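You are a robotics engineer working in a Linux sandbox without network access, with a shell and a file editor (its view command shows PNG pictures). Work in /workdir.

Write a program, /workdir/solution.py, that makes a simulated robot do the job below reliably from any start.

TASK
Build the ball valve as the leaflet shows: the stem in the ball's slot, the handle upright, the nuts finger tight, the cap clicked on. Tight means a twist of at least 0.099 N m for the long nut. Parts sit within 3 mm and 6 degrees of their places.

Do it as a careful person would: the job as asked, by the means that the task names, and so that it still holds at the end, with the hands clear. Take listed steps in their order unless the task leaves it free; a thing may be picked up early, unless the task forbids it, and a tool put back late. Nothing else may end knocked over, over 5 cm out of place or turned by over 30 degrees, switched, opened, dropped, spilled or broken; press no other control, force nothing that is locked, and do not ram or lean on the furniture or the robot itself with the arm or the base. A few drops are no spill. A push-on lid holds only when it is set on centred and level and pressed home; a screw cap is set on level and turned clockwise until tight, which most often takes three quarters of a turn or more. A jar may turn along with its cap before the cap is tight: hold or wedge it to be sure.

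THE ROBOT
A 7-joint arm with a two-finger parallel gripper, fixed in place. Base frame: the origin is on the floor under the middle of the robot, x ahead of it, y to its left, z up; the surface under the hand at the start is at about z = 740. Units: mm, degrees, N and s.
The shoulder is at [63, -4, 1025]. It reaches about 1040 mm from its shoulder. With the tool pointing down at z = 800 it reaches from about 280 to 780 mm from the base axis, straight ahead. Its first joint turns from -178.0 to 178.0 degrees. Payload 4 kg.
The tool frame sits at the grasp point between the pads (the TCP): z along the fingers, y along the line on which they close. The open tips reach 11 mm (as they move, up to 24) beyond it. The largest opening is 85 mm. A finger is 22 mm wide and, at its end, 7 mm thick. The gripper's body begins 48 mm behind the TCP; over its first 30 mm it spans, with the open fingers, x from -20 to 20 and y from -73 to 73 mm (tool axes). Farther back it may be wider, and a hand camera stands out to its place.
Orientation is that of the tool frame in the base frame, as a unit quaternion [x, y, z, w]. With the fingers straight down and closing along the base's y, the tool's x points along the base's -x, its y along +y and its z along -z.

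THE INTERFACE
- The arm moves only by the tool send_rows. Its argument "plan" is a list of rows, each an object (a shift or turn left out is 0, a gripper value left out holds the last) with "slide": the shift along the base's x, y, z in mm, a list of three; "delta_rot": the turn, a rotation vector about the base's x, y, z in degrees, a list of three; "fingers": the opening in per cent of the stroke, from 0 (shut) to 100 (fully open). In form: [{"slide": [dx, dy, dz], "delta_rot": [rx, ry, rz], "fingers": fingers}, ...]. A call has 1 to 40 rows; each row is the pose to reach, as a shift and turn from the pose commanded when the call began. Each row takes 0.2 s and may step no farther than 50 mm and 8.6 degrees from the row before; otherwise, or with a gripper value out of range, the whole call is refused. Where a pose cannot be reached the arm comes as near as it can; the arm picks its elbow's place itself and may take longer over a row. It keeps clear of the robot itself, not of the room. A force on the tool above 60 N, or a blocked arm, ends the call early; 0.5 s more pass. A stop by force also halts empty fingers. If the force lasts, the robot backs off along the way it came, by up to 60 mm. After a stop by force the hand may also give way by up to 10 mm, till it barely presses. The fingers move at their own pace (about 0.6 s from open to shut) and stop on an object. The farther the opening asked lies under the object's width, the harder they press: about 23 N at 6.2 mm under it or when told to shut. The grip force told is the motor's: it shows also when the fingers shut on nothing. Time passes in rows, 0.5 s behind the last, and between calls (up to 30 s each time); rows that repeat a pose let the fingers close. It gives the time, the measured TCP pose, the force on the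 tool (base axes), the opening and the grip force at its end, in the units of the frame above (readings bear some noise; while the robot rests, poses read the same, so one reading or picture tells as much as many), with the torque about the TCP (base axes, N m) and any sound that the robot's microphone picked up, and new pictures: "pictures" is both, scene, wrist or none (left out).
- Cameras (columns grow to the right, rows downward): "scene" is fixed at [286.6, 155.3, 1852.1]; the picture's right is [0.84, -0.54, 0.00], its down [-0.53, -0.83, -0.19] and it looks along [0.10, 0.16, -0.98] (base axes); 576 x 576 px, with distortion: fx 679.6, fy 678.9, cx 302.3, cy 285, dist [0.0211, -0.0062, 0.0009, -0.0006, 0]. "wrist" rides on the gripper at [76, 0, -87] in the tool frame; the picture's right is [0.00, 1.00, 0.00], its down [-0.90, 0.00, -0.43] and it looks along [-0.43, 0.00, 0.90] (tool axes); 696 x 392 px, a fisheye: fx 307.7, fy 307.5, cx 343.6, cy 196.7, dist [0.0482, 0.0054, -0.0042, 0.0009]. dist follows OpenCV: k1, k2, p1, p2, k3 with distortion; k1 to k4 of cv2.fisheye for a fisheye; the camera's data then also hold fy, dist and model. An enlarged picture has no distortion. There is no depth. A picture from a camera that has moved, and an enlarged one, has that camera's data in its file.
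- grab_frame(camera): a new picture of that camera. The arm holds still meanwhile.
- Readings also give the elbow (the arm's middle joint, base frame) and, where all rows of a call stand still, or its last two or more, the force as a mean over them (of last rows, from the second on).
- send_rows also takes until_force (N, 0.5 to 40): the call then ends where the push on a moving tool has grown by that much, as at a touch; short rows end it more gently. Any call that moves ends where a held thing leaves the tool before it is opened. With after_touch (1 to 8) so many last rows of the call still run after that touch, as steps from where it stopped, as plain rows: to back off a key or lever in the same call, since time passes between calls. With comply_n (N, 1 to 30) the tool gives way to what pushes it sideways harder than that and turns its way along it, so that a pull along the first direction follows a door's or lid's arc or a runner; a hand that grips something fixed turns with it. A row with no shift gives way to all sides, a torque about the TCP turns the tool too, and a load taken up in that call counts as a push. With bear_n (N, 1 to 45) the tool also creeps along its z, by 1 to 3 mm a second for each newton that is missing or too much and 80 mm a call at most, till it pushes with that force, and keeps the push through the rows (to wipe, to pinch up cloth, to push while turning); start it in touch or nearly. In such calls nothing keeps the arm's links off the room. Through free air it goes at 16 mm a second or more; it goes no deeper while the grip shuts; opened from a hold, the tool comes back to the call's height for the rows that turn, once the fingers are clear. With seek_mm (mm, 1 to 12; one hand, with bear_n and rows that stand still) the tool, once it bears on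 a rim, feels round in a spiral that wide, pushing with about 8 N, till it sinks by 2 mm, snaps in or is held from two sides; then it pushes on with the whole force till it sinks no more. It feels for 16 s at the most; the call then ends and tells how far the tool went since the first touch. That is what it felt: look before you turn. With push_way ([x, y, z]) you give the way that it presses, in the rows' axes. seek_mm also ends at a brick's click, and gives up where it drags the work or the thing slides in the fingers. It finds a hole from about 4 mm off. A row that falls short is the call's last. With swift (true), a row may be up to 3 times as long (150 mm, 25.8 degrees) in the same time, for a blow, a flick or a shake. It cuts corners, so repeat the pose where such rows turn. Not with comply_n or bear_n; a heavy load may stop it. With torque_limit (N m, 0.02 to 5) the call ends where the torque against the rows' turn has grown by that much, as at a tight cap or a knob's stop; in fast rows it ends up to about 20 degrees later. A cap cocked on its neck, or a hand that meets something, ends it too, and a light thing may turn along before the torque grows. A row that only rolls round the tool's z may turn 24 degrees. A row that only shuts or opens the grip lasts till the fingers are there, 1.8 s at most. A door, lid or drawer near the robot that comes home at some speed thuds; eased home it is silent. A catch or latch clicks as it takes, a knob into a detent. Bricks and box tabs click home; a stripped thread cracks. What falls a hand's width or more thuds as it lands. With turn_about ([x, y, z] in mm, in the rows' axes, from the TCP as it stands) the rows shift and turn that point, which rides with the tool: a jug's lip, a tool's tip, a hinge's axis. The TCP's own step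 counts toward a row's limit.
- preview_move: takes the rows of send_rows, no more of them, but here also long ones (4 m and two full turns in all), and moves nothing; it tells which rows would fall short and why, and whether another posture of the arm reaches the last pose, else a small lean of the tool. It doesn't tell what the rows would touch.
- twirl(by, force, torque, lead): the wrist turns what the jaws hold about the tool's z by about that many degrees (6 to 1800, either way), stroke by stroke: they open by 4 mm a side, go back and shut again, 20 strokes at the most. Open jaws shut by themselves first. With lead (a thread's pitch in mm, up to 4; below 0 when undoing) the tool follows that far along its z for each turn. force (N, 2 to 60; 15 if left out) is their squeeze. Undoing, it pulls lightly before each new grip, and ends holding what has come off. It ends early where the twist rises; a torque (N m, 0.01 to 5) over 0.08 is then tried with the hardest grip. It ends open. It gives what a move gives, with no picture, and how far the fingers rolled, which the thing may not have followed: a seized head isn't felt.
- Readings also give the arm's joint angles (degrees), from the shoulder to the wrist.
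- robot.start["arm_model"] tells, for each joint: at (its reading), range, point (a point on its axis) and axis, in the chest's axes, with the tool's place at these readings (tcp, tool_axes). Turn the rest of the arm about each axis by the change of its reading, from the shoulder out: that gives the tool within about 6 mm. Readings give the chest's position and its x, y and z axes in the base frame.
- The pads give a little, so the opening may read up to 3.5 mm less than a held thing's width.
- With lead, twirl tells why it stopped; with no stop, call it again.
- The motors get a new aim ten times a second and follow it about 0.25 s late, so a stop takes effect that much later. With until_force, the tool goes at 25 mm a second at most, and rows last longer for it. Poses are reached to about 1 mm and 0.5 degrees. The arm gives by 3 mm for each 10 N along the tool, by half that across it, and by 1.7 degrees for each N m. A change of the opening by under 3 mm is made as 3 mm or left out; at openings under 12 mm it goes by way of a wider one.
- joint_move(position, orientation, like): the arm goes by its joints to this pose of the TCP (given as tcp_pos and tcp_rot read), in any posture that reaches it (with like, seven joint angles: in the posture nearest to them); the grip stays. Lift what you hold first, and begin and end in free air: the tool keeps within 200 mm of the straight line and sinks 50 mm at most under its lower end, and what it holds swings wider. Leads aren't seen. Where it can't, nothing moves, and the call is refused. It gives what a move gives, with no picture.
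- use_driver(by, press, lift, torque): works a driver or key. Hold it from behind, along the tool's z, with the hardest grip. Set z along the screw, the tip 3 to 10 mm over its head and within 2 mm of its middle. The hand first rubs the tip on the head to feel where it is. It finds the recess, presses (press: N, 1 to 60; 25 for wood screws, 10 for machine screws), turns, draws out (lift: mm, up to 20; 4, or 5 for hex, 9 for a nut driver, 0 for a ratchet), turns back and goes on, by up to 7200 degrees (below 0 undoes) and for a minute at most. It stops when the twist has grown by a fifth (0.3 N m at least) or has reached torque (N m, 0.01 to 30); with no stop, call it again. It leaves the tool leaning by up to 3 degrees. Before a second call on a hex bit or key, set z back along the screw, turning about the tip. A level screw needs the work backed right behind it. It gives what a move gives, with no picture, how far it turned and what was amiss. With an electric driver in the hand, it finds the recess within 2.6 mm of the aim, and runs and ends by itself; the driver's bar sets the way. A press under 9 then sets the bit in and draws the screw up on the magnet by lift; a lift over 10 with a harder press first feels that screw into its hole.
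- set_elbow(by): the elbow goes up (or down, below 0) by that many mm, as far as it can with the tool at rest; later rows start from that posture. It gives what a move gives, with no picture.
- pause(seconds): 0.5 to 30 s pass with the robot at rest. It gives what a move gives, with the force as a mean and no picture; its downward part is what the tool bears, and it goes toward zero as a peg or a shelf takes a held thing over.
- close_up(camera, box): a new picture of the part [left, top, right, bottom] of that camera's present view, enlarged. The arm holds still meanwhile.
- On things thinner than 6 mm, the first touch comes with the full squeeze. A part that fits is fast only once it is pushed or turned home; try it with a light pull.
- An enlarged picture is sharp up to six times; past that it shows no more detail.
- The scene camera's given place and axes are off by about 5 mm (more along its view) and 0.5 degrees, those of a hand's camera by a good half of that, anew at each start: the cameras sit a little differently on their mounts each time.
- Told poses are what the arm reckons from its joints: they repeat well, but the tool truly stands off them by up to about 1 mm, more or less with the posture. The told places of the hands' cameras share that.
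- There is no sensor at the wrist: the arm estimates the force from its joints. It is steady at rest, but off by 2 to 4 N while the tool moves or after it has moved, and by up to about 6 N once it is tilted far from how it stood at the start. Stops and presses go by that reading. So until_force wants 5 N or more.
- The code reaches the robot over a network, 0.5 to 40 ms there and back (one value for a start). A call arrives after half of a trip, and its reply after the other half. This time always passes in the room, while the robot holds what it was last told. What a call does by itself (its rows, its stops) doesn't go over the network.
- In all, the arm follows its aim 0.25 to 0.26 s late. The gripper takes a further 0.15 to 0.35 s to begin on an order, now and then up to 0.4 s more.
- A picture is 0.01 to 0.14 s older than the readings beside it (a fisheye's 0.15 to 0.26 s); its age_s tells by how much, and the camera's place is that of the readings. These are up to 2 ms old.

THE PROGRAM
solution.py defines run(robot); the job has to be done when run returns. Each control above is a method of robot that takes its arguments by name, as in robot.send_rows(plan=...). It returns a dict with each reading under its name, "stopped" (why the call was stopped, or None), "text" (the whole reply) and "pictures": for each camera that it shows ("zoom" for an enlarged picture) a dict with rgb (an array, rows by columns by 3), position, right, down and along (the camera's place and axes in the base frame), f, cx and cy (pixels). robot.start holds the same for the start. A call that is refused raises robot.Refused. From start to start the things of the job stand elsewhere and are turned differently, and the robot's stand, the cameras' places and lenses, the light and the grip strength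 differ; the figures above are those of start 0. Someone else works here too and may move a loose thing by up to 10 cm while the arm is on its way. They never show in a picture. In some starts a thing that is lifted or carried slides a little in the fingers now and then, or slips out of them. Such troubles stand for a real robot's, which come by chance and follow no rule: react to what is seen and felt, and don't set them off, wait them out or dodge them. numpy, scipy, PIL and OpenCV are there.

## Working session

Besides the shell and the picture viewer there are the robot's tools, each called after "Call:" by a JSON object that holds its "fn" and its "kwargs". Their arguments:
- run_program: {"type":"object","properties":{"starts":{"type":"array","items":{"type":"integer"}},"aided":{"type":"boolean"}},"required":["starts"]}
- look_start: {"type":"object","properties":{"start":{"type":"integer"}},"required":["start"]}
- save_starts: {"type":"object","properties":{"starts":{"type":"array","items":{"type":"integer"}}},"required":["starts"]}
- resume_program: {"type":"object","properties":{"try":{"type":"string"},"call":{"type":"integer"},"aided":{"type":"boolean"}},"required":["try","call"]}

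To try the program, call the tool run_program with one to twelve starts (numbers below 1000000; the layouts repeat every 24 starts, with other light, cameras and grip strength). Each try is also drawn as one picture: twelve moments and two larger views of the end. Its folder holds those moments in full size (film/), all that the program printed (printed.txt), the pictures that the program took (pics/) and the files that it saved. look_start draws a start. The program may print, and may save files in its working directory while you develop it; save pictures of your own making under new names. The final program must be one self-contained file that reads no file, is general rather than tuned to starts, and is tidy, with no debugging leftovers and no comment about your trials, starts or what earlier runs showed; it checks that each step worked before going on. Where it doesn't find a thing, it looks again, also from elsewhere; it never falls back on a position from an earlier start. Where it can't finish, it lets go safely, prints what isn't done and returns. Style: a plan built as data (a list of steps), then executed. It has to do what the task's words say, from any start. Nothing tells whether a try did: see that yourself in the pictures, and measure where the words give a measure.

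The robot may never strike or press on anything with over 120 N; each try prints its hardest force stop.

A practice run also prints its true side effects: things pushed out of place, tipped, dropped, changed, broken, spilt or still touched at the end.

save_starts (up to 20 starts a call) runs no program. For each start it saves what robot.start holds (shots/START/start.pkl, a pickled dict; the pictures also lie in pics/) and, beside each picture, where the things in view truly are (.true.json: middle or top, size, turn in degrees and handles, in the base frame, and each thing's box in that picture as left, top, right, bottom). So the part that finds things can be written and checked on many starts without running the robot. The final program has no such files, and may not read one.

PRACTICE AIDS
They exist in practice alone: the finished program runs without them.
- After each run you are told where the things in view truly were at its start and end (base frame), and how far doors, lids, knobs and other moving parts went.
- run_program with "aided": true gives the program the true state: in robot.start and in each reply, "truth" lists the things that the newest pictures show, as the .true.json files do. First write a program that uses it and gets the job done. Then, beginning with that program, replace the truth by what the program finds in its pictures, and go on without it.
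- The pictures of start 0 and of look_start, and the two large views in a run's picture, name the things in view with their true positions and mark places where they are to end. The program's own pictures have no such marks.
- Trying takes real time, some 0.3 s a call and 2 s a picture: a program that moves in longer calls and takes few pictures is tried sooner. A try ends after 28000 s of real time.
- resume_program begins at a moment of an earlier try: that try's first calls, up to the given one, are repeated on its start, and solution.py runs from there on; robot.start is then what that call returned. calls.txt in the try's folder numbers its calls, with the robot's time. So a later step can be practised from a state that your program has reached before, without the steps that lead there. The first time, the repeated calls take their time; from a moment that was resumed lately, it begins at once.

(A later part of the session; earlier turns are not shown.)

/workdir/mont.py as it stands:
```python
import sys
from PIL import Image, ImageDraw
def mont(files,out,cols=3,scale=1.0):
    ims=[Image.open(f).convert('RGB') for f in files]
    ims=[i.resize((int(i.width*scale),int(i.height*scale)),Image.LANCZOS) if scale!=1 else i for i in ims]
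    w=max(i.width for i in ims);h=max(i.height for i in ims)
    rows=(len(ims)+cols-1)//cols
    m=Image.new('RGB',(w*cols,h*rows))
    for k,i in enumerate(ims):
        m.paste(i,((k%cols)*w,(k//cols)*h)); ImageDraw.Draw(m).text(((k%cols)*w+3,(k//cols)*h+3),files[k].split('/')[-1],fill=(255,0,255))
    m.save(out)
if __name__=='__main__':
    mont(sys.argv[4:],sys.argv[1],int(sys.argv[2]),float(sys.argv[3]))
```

Call:
{"fn": "run_program", "kwargs": {"starts": [96,97,98,99,100,101,102,103,104,105,106,107], "aided": true}}

```text
start 96: the program ran to its end; ended at 2466 s after 1031 calls; force stops 0; side effects: none; picture: runs/043_start96/film.png
truly, at the start (base frame, mm): body seal middle [358.0, 597.0, 755.0], turned -47.0 degrees; body seal middle [299.0, 658.0, 755.0], turned -47.0 degrees; ball seat middle [316.0, 405.0, 746.0], turned 109.0 degrees; ball seat middle [294.0, 495.0, 745.0], turned -65.0 degrees; slotted ball middle [218.0, 387.0, 756.0], turned -95.0 degrees; centre body middle [361.0, 214.0, 763.0], turned -112.0 degrees; upper valve end middle [99.0, 509.0, 755.0], turned -144.0 degrees; stud washer middle [601.0, 357.0, 747.0], turned -44.0 degrees; stud washer middle [629.0, 332.0, 755.0], turned -45.0 degrees; stud washer middle [650.0, 255.0, 747.0], turned -40.0 degrees; stud washer middle [616.0, 289.0, 747.0], turned -15.0 degrees; valve stem middle [472.0, 250.0, 752.0], turned -45.0 degrees; gland ring middle [512.0, 216.0, 757.0], turned -45.0 degrees; wing handle middle [549.0, 180.0, 781.0], turned -45.0 degrees; long nut middle [778.0, 226.0, 746.0], turned -43.0 degrees; long nut middle [536.0, 469.0, 746.0], turned 174.0 degrees
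truly, at the end (base frame, mm): body seal middle [435.0, 435.0, 779.0], turned -72.0 degrees; slotted ball middle [436.0, 436.0, 803.0], turned -45.0 degrees; centre body middle [432.0, 432.0, 804.0], turned -44.0 degrees; upper valve end middle [435.0, 435.0, 836.0], turned 135.0 degrees; stud washer middle [435.0, 394.0, 838.0], turned -60.0 degrees; stud washer middle [393.0, 434.0, 838.0], turned -106.0 degrees; stud washer middle [476.0, 435.0, 838.0], turned 56.0 degrees; stud washer middle [435.0, 475.0, 838.0], turned 50.0 degrees; valve stem middle [404.0, 403.0, 802.0], turned -44.0 degrees; gland ring middle [399.0, 398.0, 802.0], turned 136.0 degrees; wing handle middle [393.0, 392.0, 801.0], turned -44.0 degrees; long nut middle [394.0, 435.0, 851.0], turned -58.0 degrees; long nut middle [435.0, 394.0, 851.0], turned 124.0 degrees; long nut middle [476.0, 435.0, 851.0], turned 120.0 degrees; long nut middle [435.0, 476.0, 851.0], turned 119.0 degrees; stem cap middle [385.0, 383.0, 801.0], turned -44.0 degrees
stem: the fingers did not get hold of the stem
stem: the fingers did not get hold of the stem
washer 3: the fingers did not get hold of the washer
washer 4: the fingers did not get hold of the washer
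washer 4: the fingers did not get hold of the washer
washer 4: the fingers did not get hold of the washer
The valve is built.

start 97: the program ran to its end; ended at 2330 s after 926 calls; force stops 0; side effects: none; picture: runs/043_start97/film.png
truly, at the start (base frame, mm): body seal middle [353.0, 531.0, 755.0], turned -45.0 degrees; body seal middle [298.0, 586.0, 755.0], turned -45.0 degrees; ball seat middle [473.0, 496.0, 746.0], turned -6.0 degrees; ball seat middle [290.0, 462.0, 745.0], turned -38.0 degrees; slotted ball middle [167.0, 597.0, 756.0], turned 83.0 degrees; centre body middle [366.0, 239.0, 763.0], turned 57.0 degrees; upper valve end middle [161.0, 399.0, 755.0], turned 5.0 degrees; stud washer middle [558.0, 262.0, 747.0], turned -47.0 degrees; stud washer middle [623.0, 233.0, 747.0], turned -49.0 degrees; stud washer middle [665.0, 226.0, 755.0], turned -45.0 degrees; stud washer middle [700.0, 191.0, 755.0], turned -45.0 degrees; valve stem middle [482.0, 166.0, 752.0], turned -41.0 degrees; gland ring middle [512.0, 146.0, 757.0], turned -45.0 degrees; wing handle middle [549.0, 109.0, 781.0], turned -45.0 degrees; long nut middle [360.0, 452.0, 746.0], turned -101.0 degrees; long nut middle [558.0, -5.0, 746.0], turned 154.0 degrees
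truly, at the end (base frame, mm): body seal middle [435.0, 364.0, 779.0], turned -44.0 degrees; slotted ball middle [436.0, 365.0, 803.0], turned -45.0 degrees; centre body middle [432.0, 361.0, 804.0], turned -44.0 degrees; upper valve end middle [435.0, 364.0, 836.0], turned -45.0 degrees; stud washer middle [435.0, 323.0, 838.0], turned -144.0 degrees; stud washer middle [434.0, 406.0, 838.0], turned 31.0 degrees; stud washer middle [476.0, 364.0, 838.0], turned -55.0 degrees; stud washer middle [393.0, 365.0, 838.0], turned -124.0 degrees; valve stem middle [404.0, 332.0, 802.0], turned -45.0 degrees; gland ring middle [399.0, 328.0, 802.0], turned 136.0 degrees; wing handle middle [393.0, 321.0, 801.0], turned 135.0 degrees; long nut middle [476.0, 364.0, 851.0], turned 119.0 degrees; long nut middle [435.0, 323.0, 851.0], turned -56.0 degrees; long nut middle [435.0, 405.0, 851.0], turned -3.0 degrees; long nut middle [394.0, 364.0, 851.0], turned 122.0 degrees; stem cap middle [385.0, 313.0, 801.0], turned -45.0 degrees
ball, slot to the front: the ball has been moved
washer 1: the fingers did not get hold of the washer
washer 4: the fingers did not get hold of the washer
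The valve is built.

start 98: the program ran to its end; ended at 2595 s after 1105 calls; force stops 0; side effects: none; picture: runs/043_start98/film.png
truly, at the start (base frame, mm): body seal middle [317.0, 566.0, 755.0], turned -45.0 degrees; body seal middle [262.0, 622.0, 755.0], turned -45.0 degrees; ball seat middle [221.0, 342.0, 746.0], turned -57.0 degrees; ball seat middle [224.0, 555.0, 745.0], turned -70.0 degrees; slotted ball middle [166.0, 673.0, 756.0], turned 64.0 degrees; centre body middle [261.0, 458.0, 763.0], turned -125.0 degrees; upper valve end middle [95.0, 456.0, 755.0], turned -83.0 degrees; stud washer middle [559.0, 332.0, 755.0], turned -45.0 degrees; stud washer middle [535.0, 298.0, 747.0], turned -56.0 degrees; stud washer middle [633.0, 243.0, 747.0], turned -46.0 degrees; stud washer middle [602.0, 286.0, 747.0], turned -57.0 degrees; valve stem middle [436.0, 214.0, 752.0], turned -45.0 degrees; gland ring middle [477.0, 181.0, 757.0], turned -45.0 degrees; wing handle middle [513.0, 144.0, 781.0], turned -45.0 degrees; long nut middle [428.0, 527.0, 746.0], turned 164.0 degrees; long nut middle [401.0, 233.0, 750.0], turned 141.0 degrees
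truly, at the end (base frame, mm): body seal middle [400.0, 400.0, 779.0], turned 11.0 degrees; ball seat middle [400.0, 400.0, 820.0], turned -62.0 degrees; slotted ball middle [400.0, 400.0, 803.0], turned -45.0 degrees; centre body middle [397.0, 397.0, 804.0], turned -44.0 degrees; upper valve end middle [400.0, 400.0, 836.0], turned -45.0 degrees; stud washer middle [399.0, 441.0, 838.0], turned -165.0 degrees; stud washer middle [359.0, 399.0, 838.0], turned 121.0 degrees; stud washer middle [400.0, 358.0, 838.0], turned -74.0 degrees; stud washer middle [440.0, 400.0, 838.0], turned -170.0 degrees; valve stem middle [368.0, 368.0, 802.0], turned -45.0 degrees; gland ring middle [364.0, 363.0, 802.0], turned 135.0 degrees; wing handle middle [357.0, 357.0, 801.0], turned 135.0 degrees; long nut middle [358.0, 400.0, 851.0], turned 111.0 degrees; long nut middle [399.0, 441.0, 851.0], turned 110.0 degrees; long nut middle [440.0, 400.0, 851.0], turned -9.0 degrees; long nut middle [399.0, 359.0, 851.0], turned 177.0 degrees
lower seal: the seal slipped out of the fingers
lower seal: the fingers did not get hold of the seal
lower seat, cup up: the seat has been moved
stem: the fingers did not get hold of the stem
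stem: the stem slipped out of the fingers
washer 1: the fingers did not get hold of the washer
washer 3: the fingers did not get hold of the washer
washer 4: the washer slipped out of the fingers
nut 1: the nut slipped out of the fingers
The valve is built.

start 99: the program ran to its end; ended at 1483 s after 765 calls; force stops 0; side effects: none; picture: runs/043_start99/film.png
truly, at the start (base frame, mm): body seal middle [318.0, 700.0, 755.0], turned -42.0 degrees; body seal middle [261.0, 763.0, 755.0], turned -42.0 degrees; ball seat middle [505.0, 587.0, 746.0], turned -146.0 degrees; ball seat middle [201.0, 627.0, 745.0], turned -33.0 degrees; slotted ball middle [143.0, 583.0, 756.0], turned -128.0 degrees; centre body middle [237.0, 458.0, 763.0], turned -81.0 degrees; upper valve end middle [88.0, 704.0, 755.0], turned -15.0 degrees; stud washer middle [559.0, 474.0, 755.0], turned -45.0 degrees; stud washer middle [600.0, 370.0, 747.0], turned -46.0 degrees; stud washer middle [612.0, 411.0, 747.0], turned -34.0 degrees; stud washer middle [651.0, 378.0, 747.0], turned -39.0 degrees; valve stem middle [436.0, 356.0, 752.0], turned -45.0 degrees; gland ring middle [477.0, 323.0, 757.0], turned -45.0 degrees; wing handle middle [513.0, 286.0, 781.0], turned -45.0 degrees; long nut middle [538.0, 356.0, 746.0], turned -174.0 degrees; long nut middle [642.0, 206.0, 746.0], turned 133.0 degrees
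truly, at the end (base frame, mm): body seal middle [435.0, 536.0, 808.0], turned -74.0 degrees; body seal middle [400.0, 541.0, 779.0], turned 2.0 degrees; ball seat middle [400.0, 541.0, 786.0], turned -110.0 degrees; ball seat middle [400.0, 542.0, 820.0], turned -50.0 degrees; slotted ball middle [400.0, 542.0, 803.0], turned -45.0 degrees; centre body middle [396.0, 538.0, 804.0], turned -45.0 degrees; upper valve end middle [88.0, 704.0, 755.0], turned -15.0 degrees; stud washer middle [559.0, 474.0, 755.0], turned -45.0 degrees; stud washer middle [600.0, 370.0, 747.0], turned -46.0 degrees; stud washer middle [612.0, 411.0, 747.0], turned -34.0 degrees; stud washer middle [651.0, 378.0, 747.0], turned -39.0 degrees; valve stem middle [367.0, 509.0, 802.0], turned -45.0 degrees; gland ring middle [477.0, 323.0, 757.0], turned -45.0 degrees; wing handle middle [513.0, 286.0, 781.0], turned -45.0 degrees; long nut middle [538.0, 356.0, 746.0], turned -174.0 degrees; long nut middle [642.0, 206.0, 746.0], turned 133.0 degrees
lower seal: the fingers did not get hold of the seal
lower seal: the fingers did not get hold of the seal
lower seal: the fingers did not get hold of the seal
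lower seal: the seal slipped out of the fingers
lower seat, cup up: the arm did not get there
lower seat, cup up: the arm did not get there
upper seat, cup down: the seat slipped out of the fingers
upper seat, cup down: the fingers did not get hold of the seat
upper seal: no seal was found
upper seal: no seal was found
upper seal: no seal was found
upper seal: no seal was found
upper seal: no seal was found
upper seal: no seal was found
upper seal: no seal was found
upper seal: no seal was found
upper seal: no seal was found
upper seal: no seal was found
upper seal: no seal was found

start 100: the program ran to its end; ended at 2442 s after 967 calls; force stops 0; side effects: none; picture: runs/043_start100/film.png
truly, at the start (base frame, mm): body seal middle [248.0, 639.0, 755.0], turned -49.0 degrees; body seal middle [191.0, 692.0, 755.0], turned -45.0 degrees; ball seat middle [221.0, 300.0, 746.0], turned -59.0 degrees; ball seat middle [193.0, 568.0, 745.0], turned -73.0 degrees; slotted ball middle [251.0, 409.0, 756.0], turned 147.0 degrees; centre body middle [348.0, 588.0, 763.0], turned 28.0 degrees; upper valve end middle [132.0, 464.0, 755.0], turned -89.0 degrees; stud washer middle [466.0, 368.0, 747.0], turned -26.0 degrees; stud washer middle [502.0, 332.0, 747.0], turned -53.0 degrees; stud washer middle [559.0, 332.0, 755.0], turned -45.0 degrees; stud washer middle [595.0, 296.0, 755.0], turned -48.0 degrees; valve stem middle [366.0, 285.0, 752.0], turned -45.0 degrees; gland ring middle [406.0, 252.0, 757.0], turned -45.0 degrees; wing handle middle [443.0, 215.0, 781.0], turned -45.0 degrees; long nut middle [668.0, 256.0, 746.0], turned 31.0 degrees; long nut middle [542.0, 289.0, 752.0], turned 160.0 degrees
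truly, at the end (base frame, mm): body seal middle [329.0, 471.0, 779.0], turned -22.0 degrees; centre body middle [326.0, 467.0, 804.0], turned -45.0 degrees; upper valve end middle [329.0, 471.0, 836.0], turned -135.0 degrees; stud washer middle [287.0, 470.0, 838.0], turned -71.0 degrees; stud washer middle [329.0, 429.0, 838.0], turned 59.0 degrees; stud washer middle [370.0, 470.0, 838.0], turned -76.0 degrees; valve stem middle [298.0, 439.0, 802.0], turned -45.0 degrees; gland ring middle [293.0, 434.0, 802.0], turned 135.0 degrees; wing handle middle [287.0, 427.0, 801.0], turned 135.0 degrees; long nut middle [288.0, 470.0, 851.0], turned -178.0 degrees; long nut middle [329.0, 429.0, 851.0], turned -178.0 degrees; long nut middle [370.0, 470.0, 851.0], turned -180.0 degrees; long nut middle [329.0, 511.0, 851.0], turned -58.0 degrees; stem cap middle [279.0, 419.0, 801.0], turned -45.0 degrees
washer 1: the fingers did not get hold of the washer
washer 1: the fingers did not get hold of the washer
washer 4: the fingers did not get hold of the washer
washer 4: the fingers did not get hold of the washer
The valve is built.

start 101: the program ran to its end; ended at 2332 s after 923 calls; force stops 0; side effects: none; picture: runs/043_start101/film.png
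truly, at the start (base frame, mm): body seal middle [286.0, 666.0, 755.0], turned -47.0 degrees; body seal middle [227.0, 728.0, 755.0], turned -45.0 degrees; ball seat middle [324.0, 722.0, 746.0], turned -54.0 degrees; ball seat middle [173.0, 634.0, 745.0], turned -38.0 degrees; slotted ball middle [375.0, 616.0, 756.0], turned -140.0 degrees; centre body middle [217.0, 554.0, 763.0], turned -151.0 degrees; upper valve end middle [48.0, 620.0, 755.0], turned 89.0 degrees; stud washer middle [497.0, 418.0, 747.0], turned -50.0 degrees; stud washer middle [554.0, 379.0, 747.0], turned -42.0 degrees; stud washer middle [581.0, 335.0, 747.0], turned -39.0 degrees; stud washer middle [629.0, 332.0, 755.0], turned -45.0 degrees; valve stem middle [401.0, 320.0, 752.0], turned -45.0 degrees; gland ring middle [441.0, 287.0, 757.0], turned -45.0 degrees; wing handle middle [478.0, 250.0, 781.0], turned -45.0 degrees; long nut middle [370.0, 350.0, 746.0], turned 180.0 degrees; long nut middle [654.0, 264.0, 746.0], turned -19.0 degrees
truly, at the end (base frame, mm): body seal middle [365.0, 506.0, 779.0], turned -85.0 degrees; slotted ball middle [365.0, 506.0, 803.0], turned -44.0 degrees; centre body middle [361.0, 503.0, 804.0], turned -44.0 degrees; upper valve end middle [364.0, 506.0, 836.0], turned 135.0 degrees; stud washer middle [323.0, 505.0, 838.0], turned -31.0 degrees; stud washer middle [405.0, 505.0, 838.0], turned -150.0 degrees; stud washer middle [364.0, 464.0, 838.0], turned -145.0 degrees; valve stem middle [331.0, 472.0, 802.0], turned -45.0 degrees; gland ring middle [327.0, 468.0, 802.0], turned 134.0 degrees; wing handle middle [320.0, 461.0, 801.0], turned 135.0 degrees; long nut middle [364.0, 465.0, 851.0], turned 125.0 degrees; long nut middle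 [405.0, 506.0, 851.0], turned -178.0 degrees; long nut middle [364.0, 547.0, 851.0], turned 178.0 degrees; long nut middle [323.0, 506.0, 851.0], turned 60.0 degrees; stem cap middle [312.0, 453.0, 801.0], turned -46.0 degrees
handle upright: the handle is not upright
The valve is built.

start 102: the program ran to its end; ended at 2360 s after 951 calls; force stops 0; side effects: none; picture: runs/043_start102/film.png
truly, at the start (base frame, mm): body seal middle [579.0, 117.0, 755.0], turned -91.0 degrees; body seal middle [575.0, 204.0, 755.0], turned -90.0 degrees; ball seat middle [344.0, 134.0, 746.0], turned -22.0 degrees; ball seat middle [497.0, 202.0, 745.0], turned -64.0 degrees; slotted ball middle [446.0, 78.0, 756.0], turned 110.0 degrees; centre body middle [329.0, -107.0, 763.0], turned -70.0 degrees; upper valve end middle [344.0, 288.0, 755.0], turned -5.0 degrees; stud washer middle [580.0, -210.0, 755.0], turned -90.0 degrees; stud washer middle [558.0, -274.0, 747.0], turned -94.0 degrees; stud washer middle [562.0, -310.0, 753.0], turned -94.0 degrees; stud washer middle [580.0, -360.0, 755.0], turned -90.0 degrees; valve stem middle [410.0, -207.0, 752.0], turned -90.0 degrees; gland ring middle [415.0, -259.0, 757.0], turned -90.0 degrees; wing handle middle [415.0, -311.0, 781.0], turned -90.0 degrees; long nut middle [636.0, -86.0, 746.0], turned -38.0 degrees; long nut middle [473.0, -185.0, 746.0], turned 0.0 degrees
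truly, at the end (base frame, mm): body seal middle [515.0, -50.0, 779.0], turned -121.0 degrees; ball seat middle [515.0, -50.0, 820.0], turned -67.0 degrees; slotted ball middle [516.0, -50.0, 803.0], turned -89.0 degrees; centre body middle [511.0, -51.0, 804.0], turned -89.0 degrees; upper valve end middle [515.0, -50.0, 836.0], turned 0.0 degrees; stud washer middle [543.0, -21.0, 838.0], turned -80.0 degrees; stud washer middle [485.0, -79.0, 838.0], turned -179.0 degrees; stud washer middle [544.0, -79.0, 838.0], turned 66.0 degrees; stud washer middle [486.0, -21.0, 838.0], turned 10.0 degrees; valve stem middle [470.0, -51.0, 802.0], turned -90.0 degrees; gland ring middle [463.0, -51.0, 802.0], turned 91.0 degrees; wing handle middle [454.0, -51.0, 801.0], turned -89.0 degrees; long nut middle [486.0, -21.0, 851.0], turned 138.0 degrees; long nut middle [544.0, -21.0, 851.0], turned 132.0 degrees; long nut middle [544.0, -79.0, 851.0], turned -108.0 degrees; long nut middle [486.0, -79.0, 851.0], turned 141.0 degrees
washer 2: the fingers did not get hold of the washer
washer 4: the fingers did not get hold of the washer
The valve is built.

start 103: the program ran to its end; ended at 2890 s after 1227 calls; force stops 0; side effects: none; picture: runs/043_start103/film.png
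truly, at the start (base frame, mm): body seal middle [317.0, 566.0, 755.0], turned -45.0 degrees; body seal middle [262.0, 622.0, 755.0], turned -45.0 degrees; ball seat middle [266.0, 338.0, 746.0], turned 101.0 degrees; ball seat middle [225.0, 409.0, 745.0], turned -46.0 degrees; slotted ball middle [290.0, 491.0, 756.0], turned -86.0 degrees; centre body middle [353.0, 250.0, 763.0], turned -115.0 degrees; upper valve end middle [97.0, 509.0, 755.0], turned 125.0 degrees; stud washer middle [559.0, 332.0, 755.0], turned -45.0 degrees; stud washer middle [567.0, 286.0, 747.0], turned -42.0 degrees; stud washer middle [530.0, 295.0, 747.0], turned -50.0 degrees; stud washer middle [665.0, 226.0, 755.0], turned -45.0 degrees; valve stem middle [450.0, 202.0, 752.0], turned -45.0 degrees; gland ring middle [477.0, 181.0, 757.0], turned -45.0 degrees; wing handle middle [513.0, 144.0, 781.0], turned -45.0 degrees; long nut middle [367.0, 132.0, 746.0], turned -137.0 degrees; long nut middle [589.0, 54.0, 746.0], turned 90.0 degrees
truly, at the end (base frame, mm): body seal middle [400.0, 400.0, 779.0], turned -44.0 degrees; ball seat middle [400.0, 400.0, 820.0], turned -44.0 degrees; slotted ball middle [400.0, 400.0, 803.0], turned -45.0 degrees; centre body middle [396.0, 396.0, 804.0], turned -44.0 degrees; upper valve end middle [399.0, 400.0, 836.0], turned 135.0 degrees; stud washer middle [399.0, 441.0, 838.0], turned -35.0 degrees; stud washer middle [358.0, 399.0, 838.0], turned -6.0 degrees; stud washer middle [399.0, 358.0, 838.0], turned 105.0 degrees; stud washer middle [440.0, 400.0, 838.0], turned -54.0 degrees; valve stem middle [368.0, 367.0, 802.0], turned -45.0 degrees; gland ring middle [364.0, 363.0, 802.0], turned -47.0 degrees; wing handle middle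 [357.0, 357.0, 801.0], turned 135.0 degrees; long nut middle [399.0, 441.0, 851.0], turned 111.0 degrees; long nut middle [399.0, 359.0, 851.0], turned -7.0 degrees; long nut middle [440.0, 400.0, 851.0], turned 113.0 degrees; long nut middle [358.0, 400.0, 851.0], turned -70.0 degrees
ball, slot to the front: the ball has been moved
washer 1: the fingers did not get hold of the washer
washer 1: the fingers did not get hold of the washer
washer 3: the fingers did not get hold of the washer
washer 4: the fingers did not get hold of the washer
washer 4: the fingers did not get hold of the washer
gland ring: the ring slipped out of the fingers
gland ring: the fingers did not get hold of the ring
gland ring: the fingers did not get hold of the ring
gland ring: the fingers did not get hold of the ring
gland ring: the fingers did not get hold of the ring
gland ring: the ring slipped out of the fingers
gland ring: the fingers did not get hold of the ring
gland ring: the fingers did not get hold of the ring
gland ring: the fingers did not get hold of the ring
gland ring: the fingers did not get hold of the ring
The valve is built.

start 104: the program ran to its end; ended at 1199 s after 606 calls; force stops 0; side effects: none; picture: runs/043_start104/film.png
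truly, at the start (base frame, mm): body seal middle [256.0, 636.0, 755.0], turned -47.0 degrees; body seal middle [191.0, 692.0, 755.0], turned -45.0 degrees; ball seat middle [390.0, 560.0, 746.0], turned 21.0 degrees; ball seat middle [123.0, 652.0, 745.0], turned -43.0 degrees; slotted ball middle [119.0, 453.0, 756.0], turned -68.0 degrees; centre body middle [2.0, 703.0, 763.0], turned 64.0 degrees; upper valve end middle [103.0, 808.0, 755.0], turned 142.0 degrees; stud washer middle [470.0, 368.0, 747.0], turned -53.0 degrees; stud washer middle [523.0, 368.0, 755.0], turned -45.0 degrees; stud washer middle [551.0, 303.0, 747.0], turned -40.0 degrees; stud washer middle [594.0, 297.0, 755.0], turned -45.0 degrees; valve stem middle [366.0, 285.0, 752.0], turned -45.0 degrees; gland ring middle [406.0, 252.0, 757.0], turned -45.0 degrees; wing handle middle [443.0, 215.0, 781.0], turned -45.0 degrees; long nut middle [260.0, 374.0, 746.0], turned 5.0 degrees; long nut middle [253.0, 281.0, 746.0], turned 31.0 degrees
truly, at the end (base frame, mm): body seal middle [329.0, 471.0, 779.0], turned -45.0 degrees; body seal middle [325.0, 506.0, 805.0], turned -82.0 degrees; ball seat middle [329.0, 471.0, 786.0], turned 31.0 degrees; ball seat middle [329.0, 471.0, 820.0], turned -46.0 degrees; slotted ball middle [329.0, 471.0, 803.0], turned -45.0 degrees; centre body middle [326.0, 467.0, 804.0], turned -45.0 degrees; upper valve end middle [103.0, 808.0, 755.0], turned 142.0 degrees; stud washer middle [470.0, 368.0, 747.0], turned -53.0 degrees; stud washer middle [523.0, 368.0, 755.0], turned -45.0 degrees; stud washer middle [551.0, 303.0, 747.0], turned -40.0 degrees; stud washer middle [594.0, 297.0, 755.0], turned -45.0 degrees; valve stem middle [297.0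, 439.0, 802.0], turned -45.0 degrees; gland ring middle [406.0, 252.0, 757.0], turned -45.0 degrees; wing handle middle [443.0, 215.0, 781.0], turned -45.0 degrees; long nut middle [260.0, 374.0, 746.0], turned 5.0 degrees; long nut middle [253.0, 281.0, 746.0], turned 31.0 degrees
lower seat, cup up: the seat slipped out of the fingers
upper seal: the seal slipped out of the fingers
upper seal: no seal was found
upper seal: no seal was found
upper seal: no seal was found
upper seal: no seal was found
upper seal: no seal was found
upper seal: no seal was found
upper seal: no seal was found
upper seal: no seal was found
upper seal: no seal was found
upper seal: no seal was found

start 105: the program ran to its end; ended at 2635 s after 1094 calls; force stops 0; side effects: none; picture: runs/043_start105/film.png
truly, at the start (base frame, mm): body seal middle [575.0, 276.0, 755.0], turned -90.0 degrees; body seal middle [575.0, 354.0, 755.0], turned -90.0 degrees; ball seat middle [597.0, 202.0, 746.0], turned -117.0 degrees; ball seat middle [504.0, 287.0, 745.0], turned -90.0 degrees; slotted ball middle [309.0, 409.0, 756.0], turned -97.0 degrees; centre body middle [410.0, 500.0, 763.0], turned 129.0 degrees; upper valve end middle [385.0, 310.0, 755.0], turned 34.0 degrees; stud washer middle [536.0, -118.0, 747.0], turned -98.0 degrees; stud washer middle [570.0, -92.0, 747.0], turned -90.0 degrees; stud washer middle [535.0, -157.0, 747.0], turned -94.0 degrees; stud washer middle [568.0, -209.0, 755.0], turned -90.0 degrees; valve stem middle [410.0, -57.0, 752.0], turned -90.0 degrees; gland ring middle [415.0, -109.0, 757.0], turned -90.0 degrees; wing handle middle [415.0, -161.0, 781.0], turned -90.0 degrees; long nut middle [665.0, -107.0, 746.0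], turned -169.0 degrees; long nut middle [426.0, 159.0, 746.0], turned -117.0 degrees
truly, at the end (base frame, mm): body seal middle [516.0, 100.0, 779.0], turned -62.0 degrees; centre body middle [511.0, 99.0, 804.0], turned -90.0 degrees; upper valve end middle [515.0, 100.0, 836.0], turned 90.0 degrees; stud washer middle [486.0, 71.0, 838.0], turned 75.0 degrees; stud washer middle [486.0, 129.0, 838.0], turned 179.0 degrees; stud washer middle [544.0, 130.0, 838.0], turned 149.0 degrees; stud washer middle [544.0, 71.0, 838.0], turned 10.0 degrees; valve stem middle [470.0, 99.0, 802.0], turned -89.0 degrees; gland ring middle [464.0, 99.0, 802.0], turned 91.0 degrees; wing handle middle [455.0, 99.0, 801.0], turned -90.0 degrees; long nut middle [486.0, 129.0, 851.0], turned 16.0 degrees; long nut middle [486.0, 71.0, 851.0], turned 80.0 degrees; long nut middle [544.0, 71.0, 851.0], turned 74.0 degrees; long nut middle [544.0, 129.0, 851.0], turned 9.0 degrees; stem cap middle [443.0, 99.0, 801.0], turned -89.0 degrees
stem: the fingers did not get hold of the stem
washer 1: the washer slipped out of the fingers
washer 2: the washer cannot be gripped where it lies
washer 3: the fingers did not get hold of the washer
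washer 3: the washer slipped out of the fingers
washer 4: the washer slipped out of the fingers
washer 4: the fingers did not get hold of the washer
washer 4: the washer cannot be gripped where it lies
The valve is built.

start 106: the program ran to its end; ended at 2474 s after 1020 calls; force stops 0; side effects: none; picture: runs/043_start106/film.png
truly, at the start (base frame, mm): body seal middle [353.0, 602.0, 755.0], turned -45.0 degrees; body seal middle [294.0, 655.0, 755.0], turned -46.0 degrees; ball seat middle [231.0, 707.0, 746.0], turned -53.0 degrees; ball seat middle [227.0, 560.0, 745.0], turned -57.0 degrees; slotted ball middle [275.0, 364.0, 756.0], turned -72.0 degrees; centre body middle [294.0, 491.0, 763.0], turned -127.0 degrees; upper valve end middle [88.0, 606.0, 755.0], turned -51.0 degrees; stud washer middle [578.0, 319.0, 747.0], turned -30.0 degrees; stud washer middle [617.0, 296.0, 747.0], turned -47.0 degrees; stud washer middle [656.0, 251.0, 747.0], turned -65.0 degrees; stud washer middle [700.0, 262.0, 755.0], turned -45.0 degrees; valve stem middle [472.0, 250.0, 752.0], turned -45.0 degrees; gland ring middle [512.0, 216.0, 757.0], turned -45.0 degrees; wing handle middle [549.0, 180.0, 781.0], turned -45.0 degrees; long nut middle [440.0, 123.0, 746.0], turned -100.0 degrees; long nut middle [331.0, 320.0, 746.0], turned 62.0 degrees
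truly, at the end (base frame, mm): body seal middle [435.0, 435.0, 779.0], turned -80.0 degrees; centre body middle [432.0, 432.0, 804.0], turned -45.0 degrees; upper valve end middle [435.0, 435.0, 836.0], turned -44.0 degrees; stud washer middle [435.0, 394.0, 838.0], turned 131.0 degrees; stud washer middle [393.0, 434.0, 838.0], turned 54.0 degrees; stud washer middle [475.0, 435.0, 838.0], turned 56.0 degrees; valve stem middle [404.0, 403.0, 802.0], turned -45.0 degrees; gland ring middle [399.0, 398.0, 802.0], turned 135.0 degrees; wing handle middle [393.0, 392.0, 801.0], turned -45.0 degrees; long nut middle [435.0, 476.0, 851.0], turned 123.0 degrees; long nut middle [435.0, 394.0, 851.0], turned 119.0 degrees; long nut middle [476.0, 435.0, 851.0], turned 121.0 degrees; long nut middle [394.0, 435.0, 851.0], turned -58.0 degrees; stem cap middle [385.0, 384.0, 801.0], turned -45.0 degrees; ball valve leaflet middle [546.0, 661.0, 873.0], turned -44.0 degrees
lower seat, cup up: the seat has been moved
washer 2: the fingers did not get hold of the washer
washer 2: the fingers did not get hold of the washer
washer 3: the fingers did not get hold of the washer
The valve is built.

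start 107: the program ran to its end; ended at 2366 s after 965 calls; force stops 0; side effects: none; picture: runs/043_start107/film.png
truly, at the start (base frame, mm): body seal middle [361.0, 606.0, 755.0], turned -43.0 degrees; body seal middle [299.0, 670.0, 755.0], turned -47.0 degrees; ball seat middle [282.0, 498.0, 746.0], turned 105.0 degrees; ball seat middle [222.0, 564.0, 745.0], turned -9.0 degrees; slotted ball middle [35.0, 563.0, 756.0], turned 173.0 degrees; centre body middle [356.0, 283.0, 763.0], turned -69.0 degrees; upper valve end middle [127.0, 494.0, 755.0], turned 3.0 degrees; stud washer middle [600.0, 353.0, 747.0], turned -56.0 degrees; stud washer middle [617.0, 278.0, 747.0], turned -50.0 degrees; stud washer middle [631.0, 333.0, 755.0], turned -40.0 degrees; stud washer middle [689.0, 269.0, 747.0], turned -35.0 degrees; valve stem middle [472.0, 250.0, 752.0], turned -45.0 degrees; gland ring middle [512.0, 216.0, 757.0], turned -45.0 degrees; wing handle middle [549.0, 180.0, 781.0], turned -45.0 degrees; long nut middle [312.0, 430.0, 746.0], turned -145.0 degrees; long nut middle [507.0, 166.0, 752.0], turned -117.0 degrees
truly, at the end (base frame, mm): body seal middle [435.0, 435.0, 779.0], turned -76.0 degrees; centre body middle [432.0, 432.0, 804.0], turned -45.0 degrees; upper valve end middle [435.0, 435.0, 836.0], turned -45.0 degrees; stud washer middle [475.0, 435.0, 838.0], turned -59.0 degrees; stud washer middle [394.0, 435.0, 838.0], turned -127.0 degrees; stud washer middle [435.0, 394.0, 838.0], turned 6.0 degrees; valve stem middle [404.0, 403.0, 802.0], turned -45.0 degrees; gland ring middle [399.0, 398.0, 802.0], turned 135.0 degrees; wing handle middle [393.0, 392.0, 801.0], turned -45.0 degrees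; long nut middle [435.0, 394.0, 851.0], turned 117.0 degrees; long nut middle [435.0, 476.0, 851.0], turned -69.0 degrees; long nut middle [394.0, 435.0, 851.0], turned 114.0 degrees; long nut middle [476.0, 435.0, 851.0], turned 170.0 degrees; stem cap middle [385.0, 384.0, 801.0], turned -45.0 degrees
washer 4: the fingers did not get hold of the washer
The valve is built.
```

```bash
cd /workdir; grep -H "END real" runs/043_start*/log.txt | cut -c10- | head -20; for s in 99 104; do echo; grep -n -A22 "== 7 upper seal" runs/043_start$s/log.txt | cut -c1-230 | head -30; done; tail -3 runs/043_start99/log.txt | cut -c1-200; grep -h "^.*== .* rss" runs/043_start99/log.txt | tail -1
```

```text
start100/log.txt:[967 2442s] END real 3081 cpu 240
start101/log.txt:[923 2332s] END real 3091 cpu 194
start102/log.txt:[951 2360s] END real 3095 cpu 203
start103/log.txt:[1227 2890s] END real 3583 cpu 354
start104/log.txt:[606 1169s] END real 2418 cpu 921
start105/log.txt:[1094 2635s] END real 3352 cpu 265
start106/log.txt:[1020 2474s] END real 3186 cpu 223
start107/log.txt:[965 2366s] END real 3066 cpu 209
start96/log.txt:[1031 2466s] END real 3361 cpu 246
start97/log.txt:[926 2330s] END real 3223 cpu 207
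start98/log.txt:[1105 2595s] END real 3452 cpu 261
start99/log.txt:[765 1453s] END real 2678 cpu 1015

161:[462 780s] == 7 upper seal rss363 cpu126
162-[466 788s]  spot seal [] 0cpu s074
163-[469 793s]  spot seal [0.02] 1cpu s075
164-[493 820s]  spot end [0.6] 6cpu 
165-[493 820s]  spot seal [0.11] 16cpu 
166-[493 820s]  spot handle [0.48] 6cpu 
167-[493 820s]  spot ring [0.58] 11cpu 
168-[493 820s]  spot washer [0.89, 0.88, 0.88, 0.88] 3cpu 
169-[493 820s]  spot nut [0.72, 0.69, 0.66, 0.6] 14cpu 
170-[493 820s]  spot cap [0.27] 22cpu 
171-[493 820s] survey 78cpu end[-336, -104] handle[261, -101] ring[209, -100] washer[242, 59] washer[293, 62] washer[159, 68] washer[262, 20] nut[-28, 115] nut[408, -66] nut[118, -11] nut[228, -33] cap[185, -61] leaflet [-36.2 168
172-[493 820s] SETBACK no seal was found
173-[493 820s] == retry 7 upper seal rss363 cpu205
174-[518 878s]  spot end [0.63] 7cpu 
175-[518 878s]  spot seal [0.11] 16cpu 
176-[518 878s]  spot handle [0.28] 6cpu 
177-[518 878s]  spot ring [0.56] 11cpu 
178-[518 878s]  spot washer [0.89, 0.87, 0.84, 0.82] 3cpu 
179-[518 878s]  spot nut [0.7, 0.6, 0.59, 0.33] 14cpu 
180-[518 878s]  spot cap [0.27] 22cpu 
181-[518 878s] survey 79cpu end[-336, -105] handle[259, -94] ring[209, -100] washer[262, 21] washer[242, 59] washer[158, 64] washer[293, 62] nut[-28, 114] nut[118, -8] nut[228, -34] nut[260, 21] cap[-337, -109] leaflet [-36.2 168.
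182-[518 878s] SETBACK no seal was found
183-[518 878s] == retry 7 upper seal rss363 cpu284

100:[297 478s] == 7 upper seal rss359 cpu96
101-[300 482s]  spot seal [0.88] 0cpu s049
102-[303 488s]  measure seal 0.65 [-254.4   60.2   15.4    0.     0.1   45.6] fits [0.74, 0.73, 0.72, 0.66] true-est [-1.02 -1.25  0.57] tilt 0 yaw -0 0cpu s050
103-[303 488s]  plan_fit w7 s1.35 o17 pick yaw 116 tilt 0 roll -99 -> [ 0. -0. 86.] yaw 100 tilt -0 roll -95 0cpu
104-[313 499s]  pick g31.2 0.86 moved [ 0.1 -0.4 -0.   0.   0.   0. ] op 6.8 carry [-0.17  0.    0.96] s051
105-[314 504s]    ! send_rows stopped in row 21: the held thing left the tool; the commanded pose is now the measured one J 
106-[314 504s] LOST seal [  0.7  -0.7 126.2]
107-[314 504s] SETBACK the seal slipped out of the fingers
108-[314 504s] == retry 7 upper seal rss359 cpu98
109-[318 509s]  spot seal [0.08] 0cpu s052
110-[321 514s]  spot seal [0.1] 1cpu s053
111-[332 538s]  inspect seal None [0.52, 0.71, 0.69] coat [1.   0.13] [0. 0. 0. 0. 0. 0.] true-est [-29.13  22.11 -20.35] tilt 67 yaw -37 s054
112-[357 570s]  spot end [0.4] 7cpu 
113-[357 570s]  spot seal [0.08] 15cpu 
114-[357 570s]  spot handle [0.34] 5cpu 
115-[357 570s]  spot ring [0.71] 9cpu 
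116-[357 570s]  spot washer [0.95, 0.92, 0.92, 0.92] 2cpu 
117-[357 570s]  spot nut [0.78, 0.78, 0.71, 0.56] 12cpu 
118-[357 570s]  spot cap [0.4] 21cpu 
119-[357 570s] survey 71cpu end[171, 178] handle[257, -100] ring[210, -100] washer[173, 28] washer[276, 40] washer[310, 64] washer[211, 68] nut[80, -187] nut[20, -116] nut[249, -156] nut[388, 52] cap[302, -86] leaflet [ 26.2 168.2
120-[357 570s] SETBACK no seal was found
121-[357 570s] == retry 7 upper seal rss359 cpu172
122-[384 631s]  spot end [0.71] 6cpu 
[765 1453s]   FINAL centre body [-1.2 -4.6 63.5] yaw 0 tilt 0 [781.0, 827.0]
[765 1453s]   FINAL valve stem [ -1.2 -45.6  61.5] yaw 0 tilt 90 [796.0, 809.0]
[765 1453s] END real 2678 cpu 1015
[738 1394s] == retry 7 upper seal rss363 cpu948
```

```bash
cd /workdir; ls runs/043_start99 | head -5; ls runs/043_start99/film; python3 mont.py /tmp/a.png 2 0.9 $(ls runs/043_start99/film/*.png | tail -1) $(ls runs/043_start104/film/*.png | tail -1)
```

```text
calls.txt
film
film.png
k001_measure.pkl
k004_measure.pkl
00_0s.png
01_43s.png
02_107s.png
03_181s.png
04_256s.png
05_353s.png
06_492s.png
07_682s.png
08_910s.png
09_1139s.png
10_1329s.png
11_1483s.png
```

```bash
cd /workdir; grep -n -B32 "== 7 upper seal" runs/043_start99/log.txt | cut -c1-200 | head -40; python3 mont.py /tmp/a.png 3 0.6 runs/043_start99/s07[2-5].jpg runs/043_start104/s05[234].jpg
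```

```text
129-[369 648s]  plan_fit w12 s2.5 o22 pick yaw 0 tilt 0 roll -178 -> [ -0.  -45.2  62.8] yaw -0 tilt -0 roll 166 0cpu
130-[380 666s]  pick g29.7 0.74 moved [-0.4  0.  -0.  -0.   0.  -0. ] op 12.1 carry [-0.15  0.   -1.19] s057
131-[383 670s]  line_up firm 0.55 [-0.7 -0.6 -0.  -0.  -0.  -0. ] slid 0.57 [-0.3 -0.4 -0.4 -0.3 -0.1 -0.7] onto 0.57 [-0.4  0.1 -0.  -0. ] op 12.1 s058
132-[385 676s]   guarded end off [ 0.2 -0.4 -0.2] F [-2.48  0.5   1.  ] part [ -0.1 -45.   62.7]
133-[391 685s]  inspect stem True [0.7] coat [0.39 0.89] [-0.1 -0.1  0.   0.6 -0.9  0.1] true-est [-1.24 -0.42 -1.3 ] tilt 90 yaw -0 s059
134-[391 685s] == 6 upper seat, cup down rss363 cpu115
135-[394 689s]  spot seat [0.84] 1cpu s060
136-[397 692s]  measure seat 0.75 [-200.6  -78.6    5.4 -166.   -69.6   -0.1] fits [0.85, 0.85, 0.38, 0.68, 0.76] true-est [-1.4  -0.79 -1.18] tilt 180 yaw 12 0cpu s061
137-[397 692s]  plan_fit w41.8 s-1 o51.8 pick yaw 115 tilt 0 roll -97 -> [-0.  0. 80.] yaw 110 tilt 0 roll -83 0cpu
138-[407 704s]  pick g26.5 0.89 moved [-0.4 -0.  -0.   0.   0.   0. ] op 42.0 carry [-0.05  0.   -0.3 ] s062
139-[408 705s]    ! send_rows stopped in row 5: the held thing left the tool; the commanded pose is now the measured one J 
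140-[408 705s] LOST seat [-136.   -53.1   27.7]
141-[408 705s] SETBACK the seat slipped out of the fingers
142-[408 705s] == retry 6 upper seat, cup down rss363 cpu117
143-[412 710s]  spot seat [0.14] 2cpu s063
144-[415 716s]  spot seat [0.76] 2cpu s064
145-[419 724s]  spot seat [0.83] 1cpu s065
146-[422 728s]  measure seat 0.68 [-179.3  -70.1    5.4 -165.7  -70.2   -0.1] fits [0.78, 0.78, 0.36, 0.65, 0.68] true-est [-22.8   -9.26  25.82] tilt 180 yaw 12 0cpu s066
147-[422 728s]  plan_fit w41.8 s-1 o51.8 pick yaw -94 tilt 0 roll 56 -> [-0.  0. 80.] yaw -90 tilt -0 roll 77 0cpu
148-[430 739s]    ! send_rows stopped in row 1: the held thing left the tool; the commanded pose is now the measured one J 
149-[432 741s] pick SETBACK the fingers did not get hold of the seat [0.86] s067
150-[432 741s] SETBACK the fingers did not get hold of the seat
151-[432 741s] == retry 6 upper seat, cup down rss363 cpu122
152-[435 744s]  spot seat [0.83] 1cpu s068
153-[438 749s]  measure seat 0.64 [-180.6  -80.9    5.4 -166.2  -69.    -0.1] fits [0.8, 0.8, 0.66, 0.64, 0.64] true-est [-0.89 -0.61 -1.16] tilt 180 yaw -2 0cpu s069
154-[438 749s]  plan_fit w41.8 s-1 o51.8 pick yaw -155 tilt 0 roll -6 -> [-0.  0. 80.] yaw -160 tilt 0 roll 7 0cpu
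155-[448 761s]  pick g27.4 0.88 moved [ 0.2 -0.1  0.   0.   0.   0. ] op 41.6 carry [-0.3   0.   -0.39] s070
156-[451 766s]  line_up firm 0.79 [-0.5  0.9 -0.  -0.  -0.  -0. ] slid 0.43 [  1.5   1.1   0.1  -0.  -12.5   0. ] onto 0.62 [-0.2  0.1 -0.   0. ] op 41.6 s071
157-[453 769s]   guarded end off [ 0.1  0.1 -0.3] F [-2.12  1.56  1.2 ] part [-0.1  0.3 94.7]
158-[455 770s]  line_up firm 0.81 [ 0.5 -0.2  0.   0.   0.   0. ] slid 0.81 [ 0.4 -0.2  0.1  0.1  0.2  0. ] onto 0.61 [-0.4  0.2 -0.  -0. ] op 41.6 s072
159-[457 773s]   guarded end off [-0.3  0.3 -0.4] F [-1.7   1.98  1.8 ] part [-0.6  0.6 84.4]
160-[462 780s]  inspect seat True [0.57] coat [0.96 0.96] [ 0.   0.  -0.7  2.1 -0.3 -0. ] true-est [-1.23  1.03 -0.47] tilt 180 yaw -5 s073
161:[462 780s] == 7 upper seal rss363 cpu126
```

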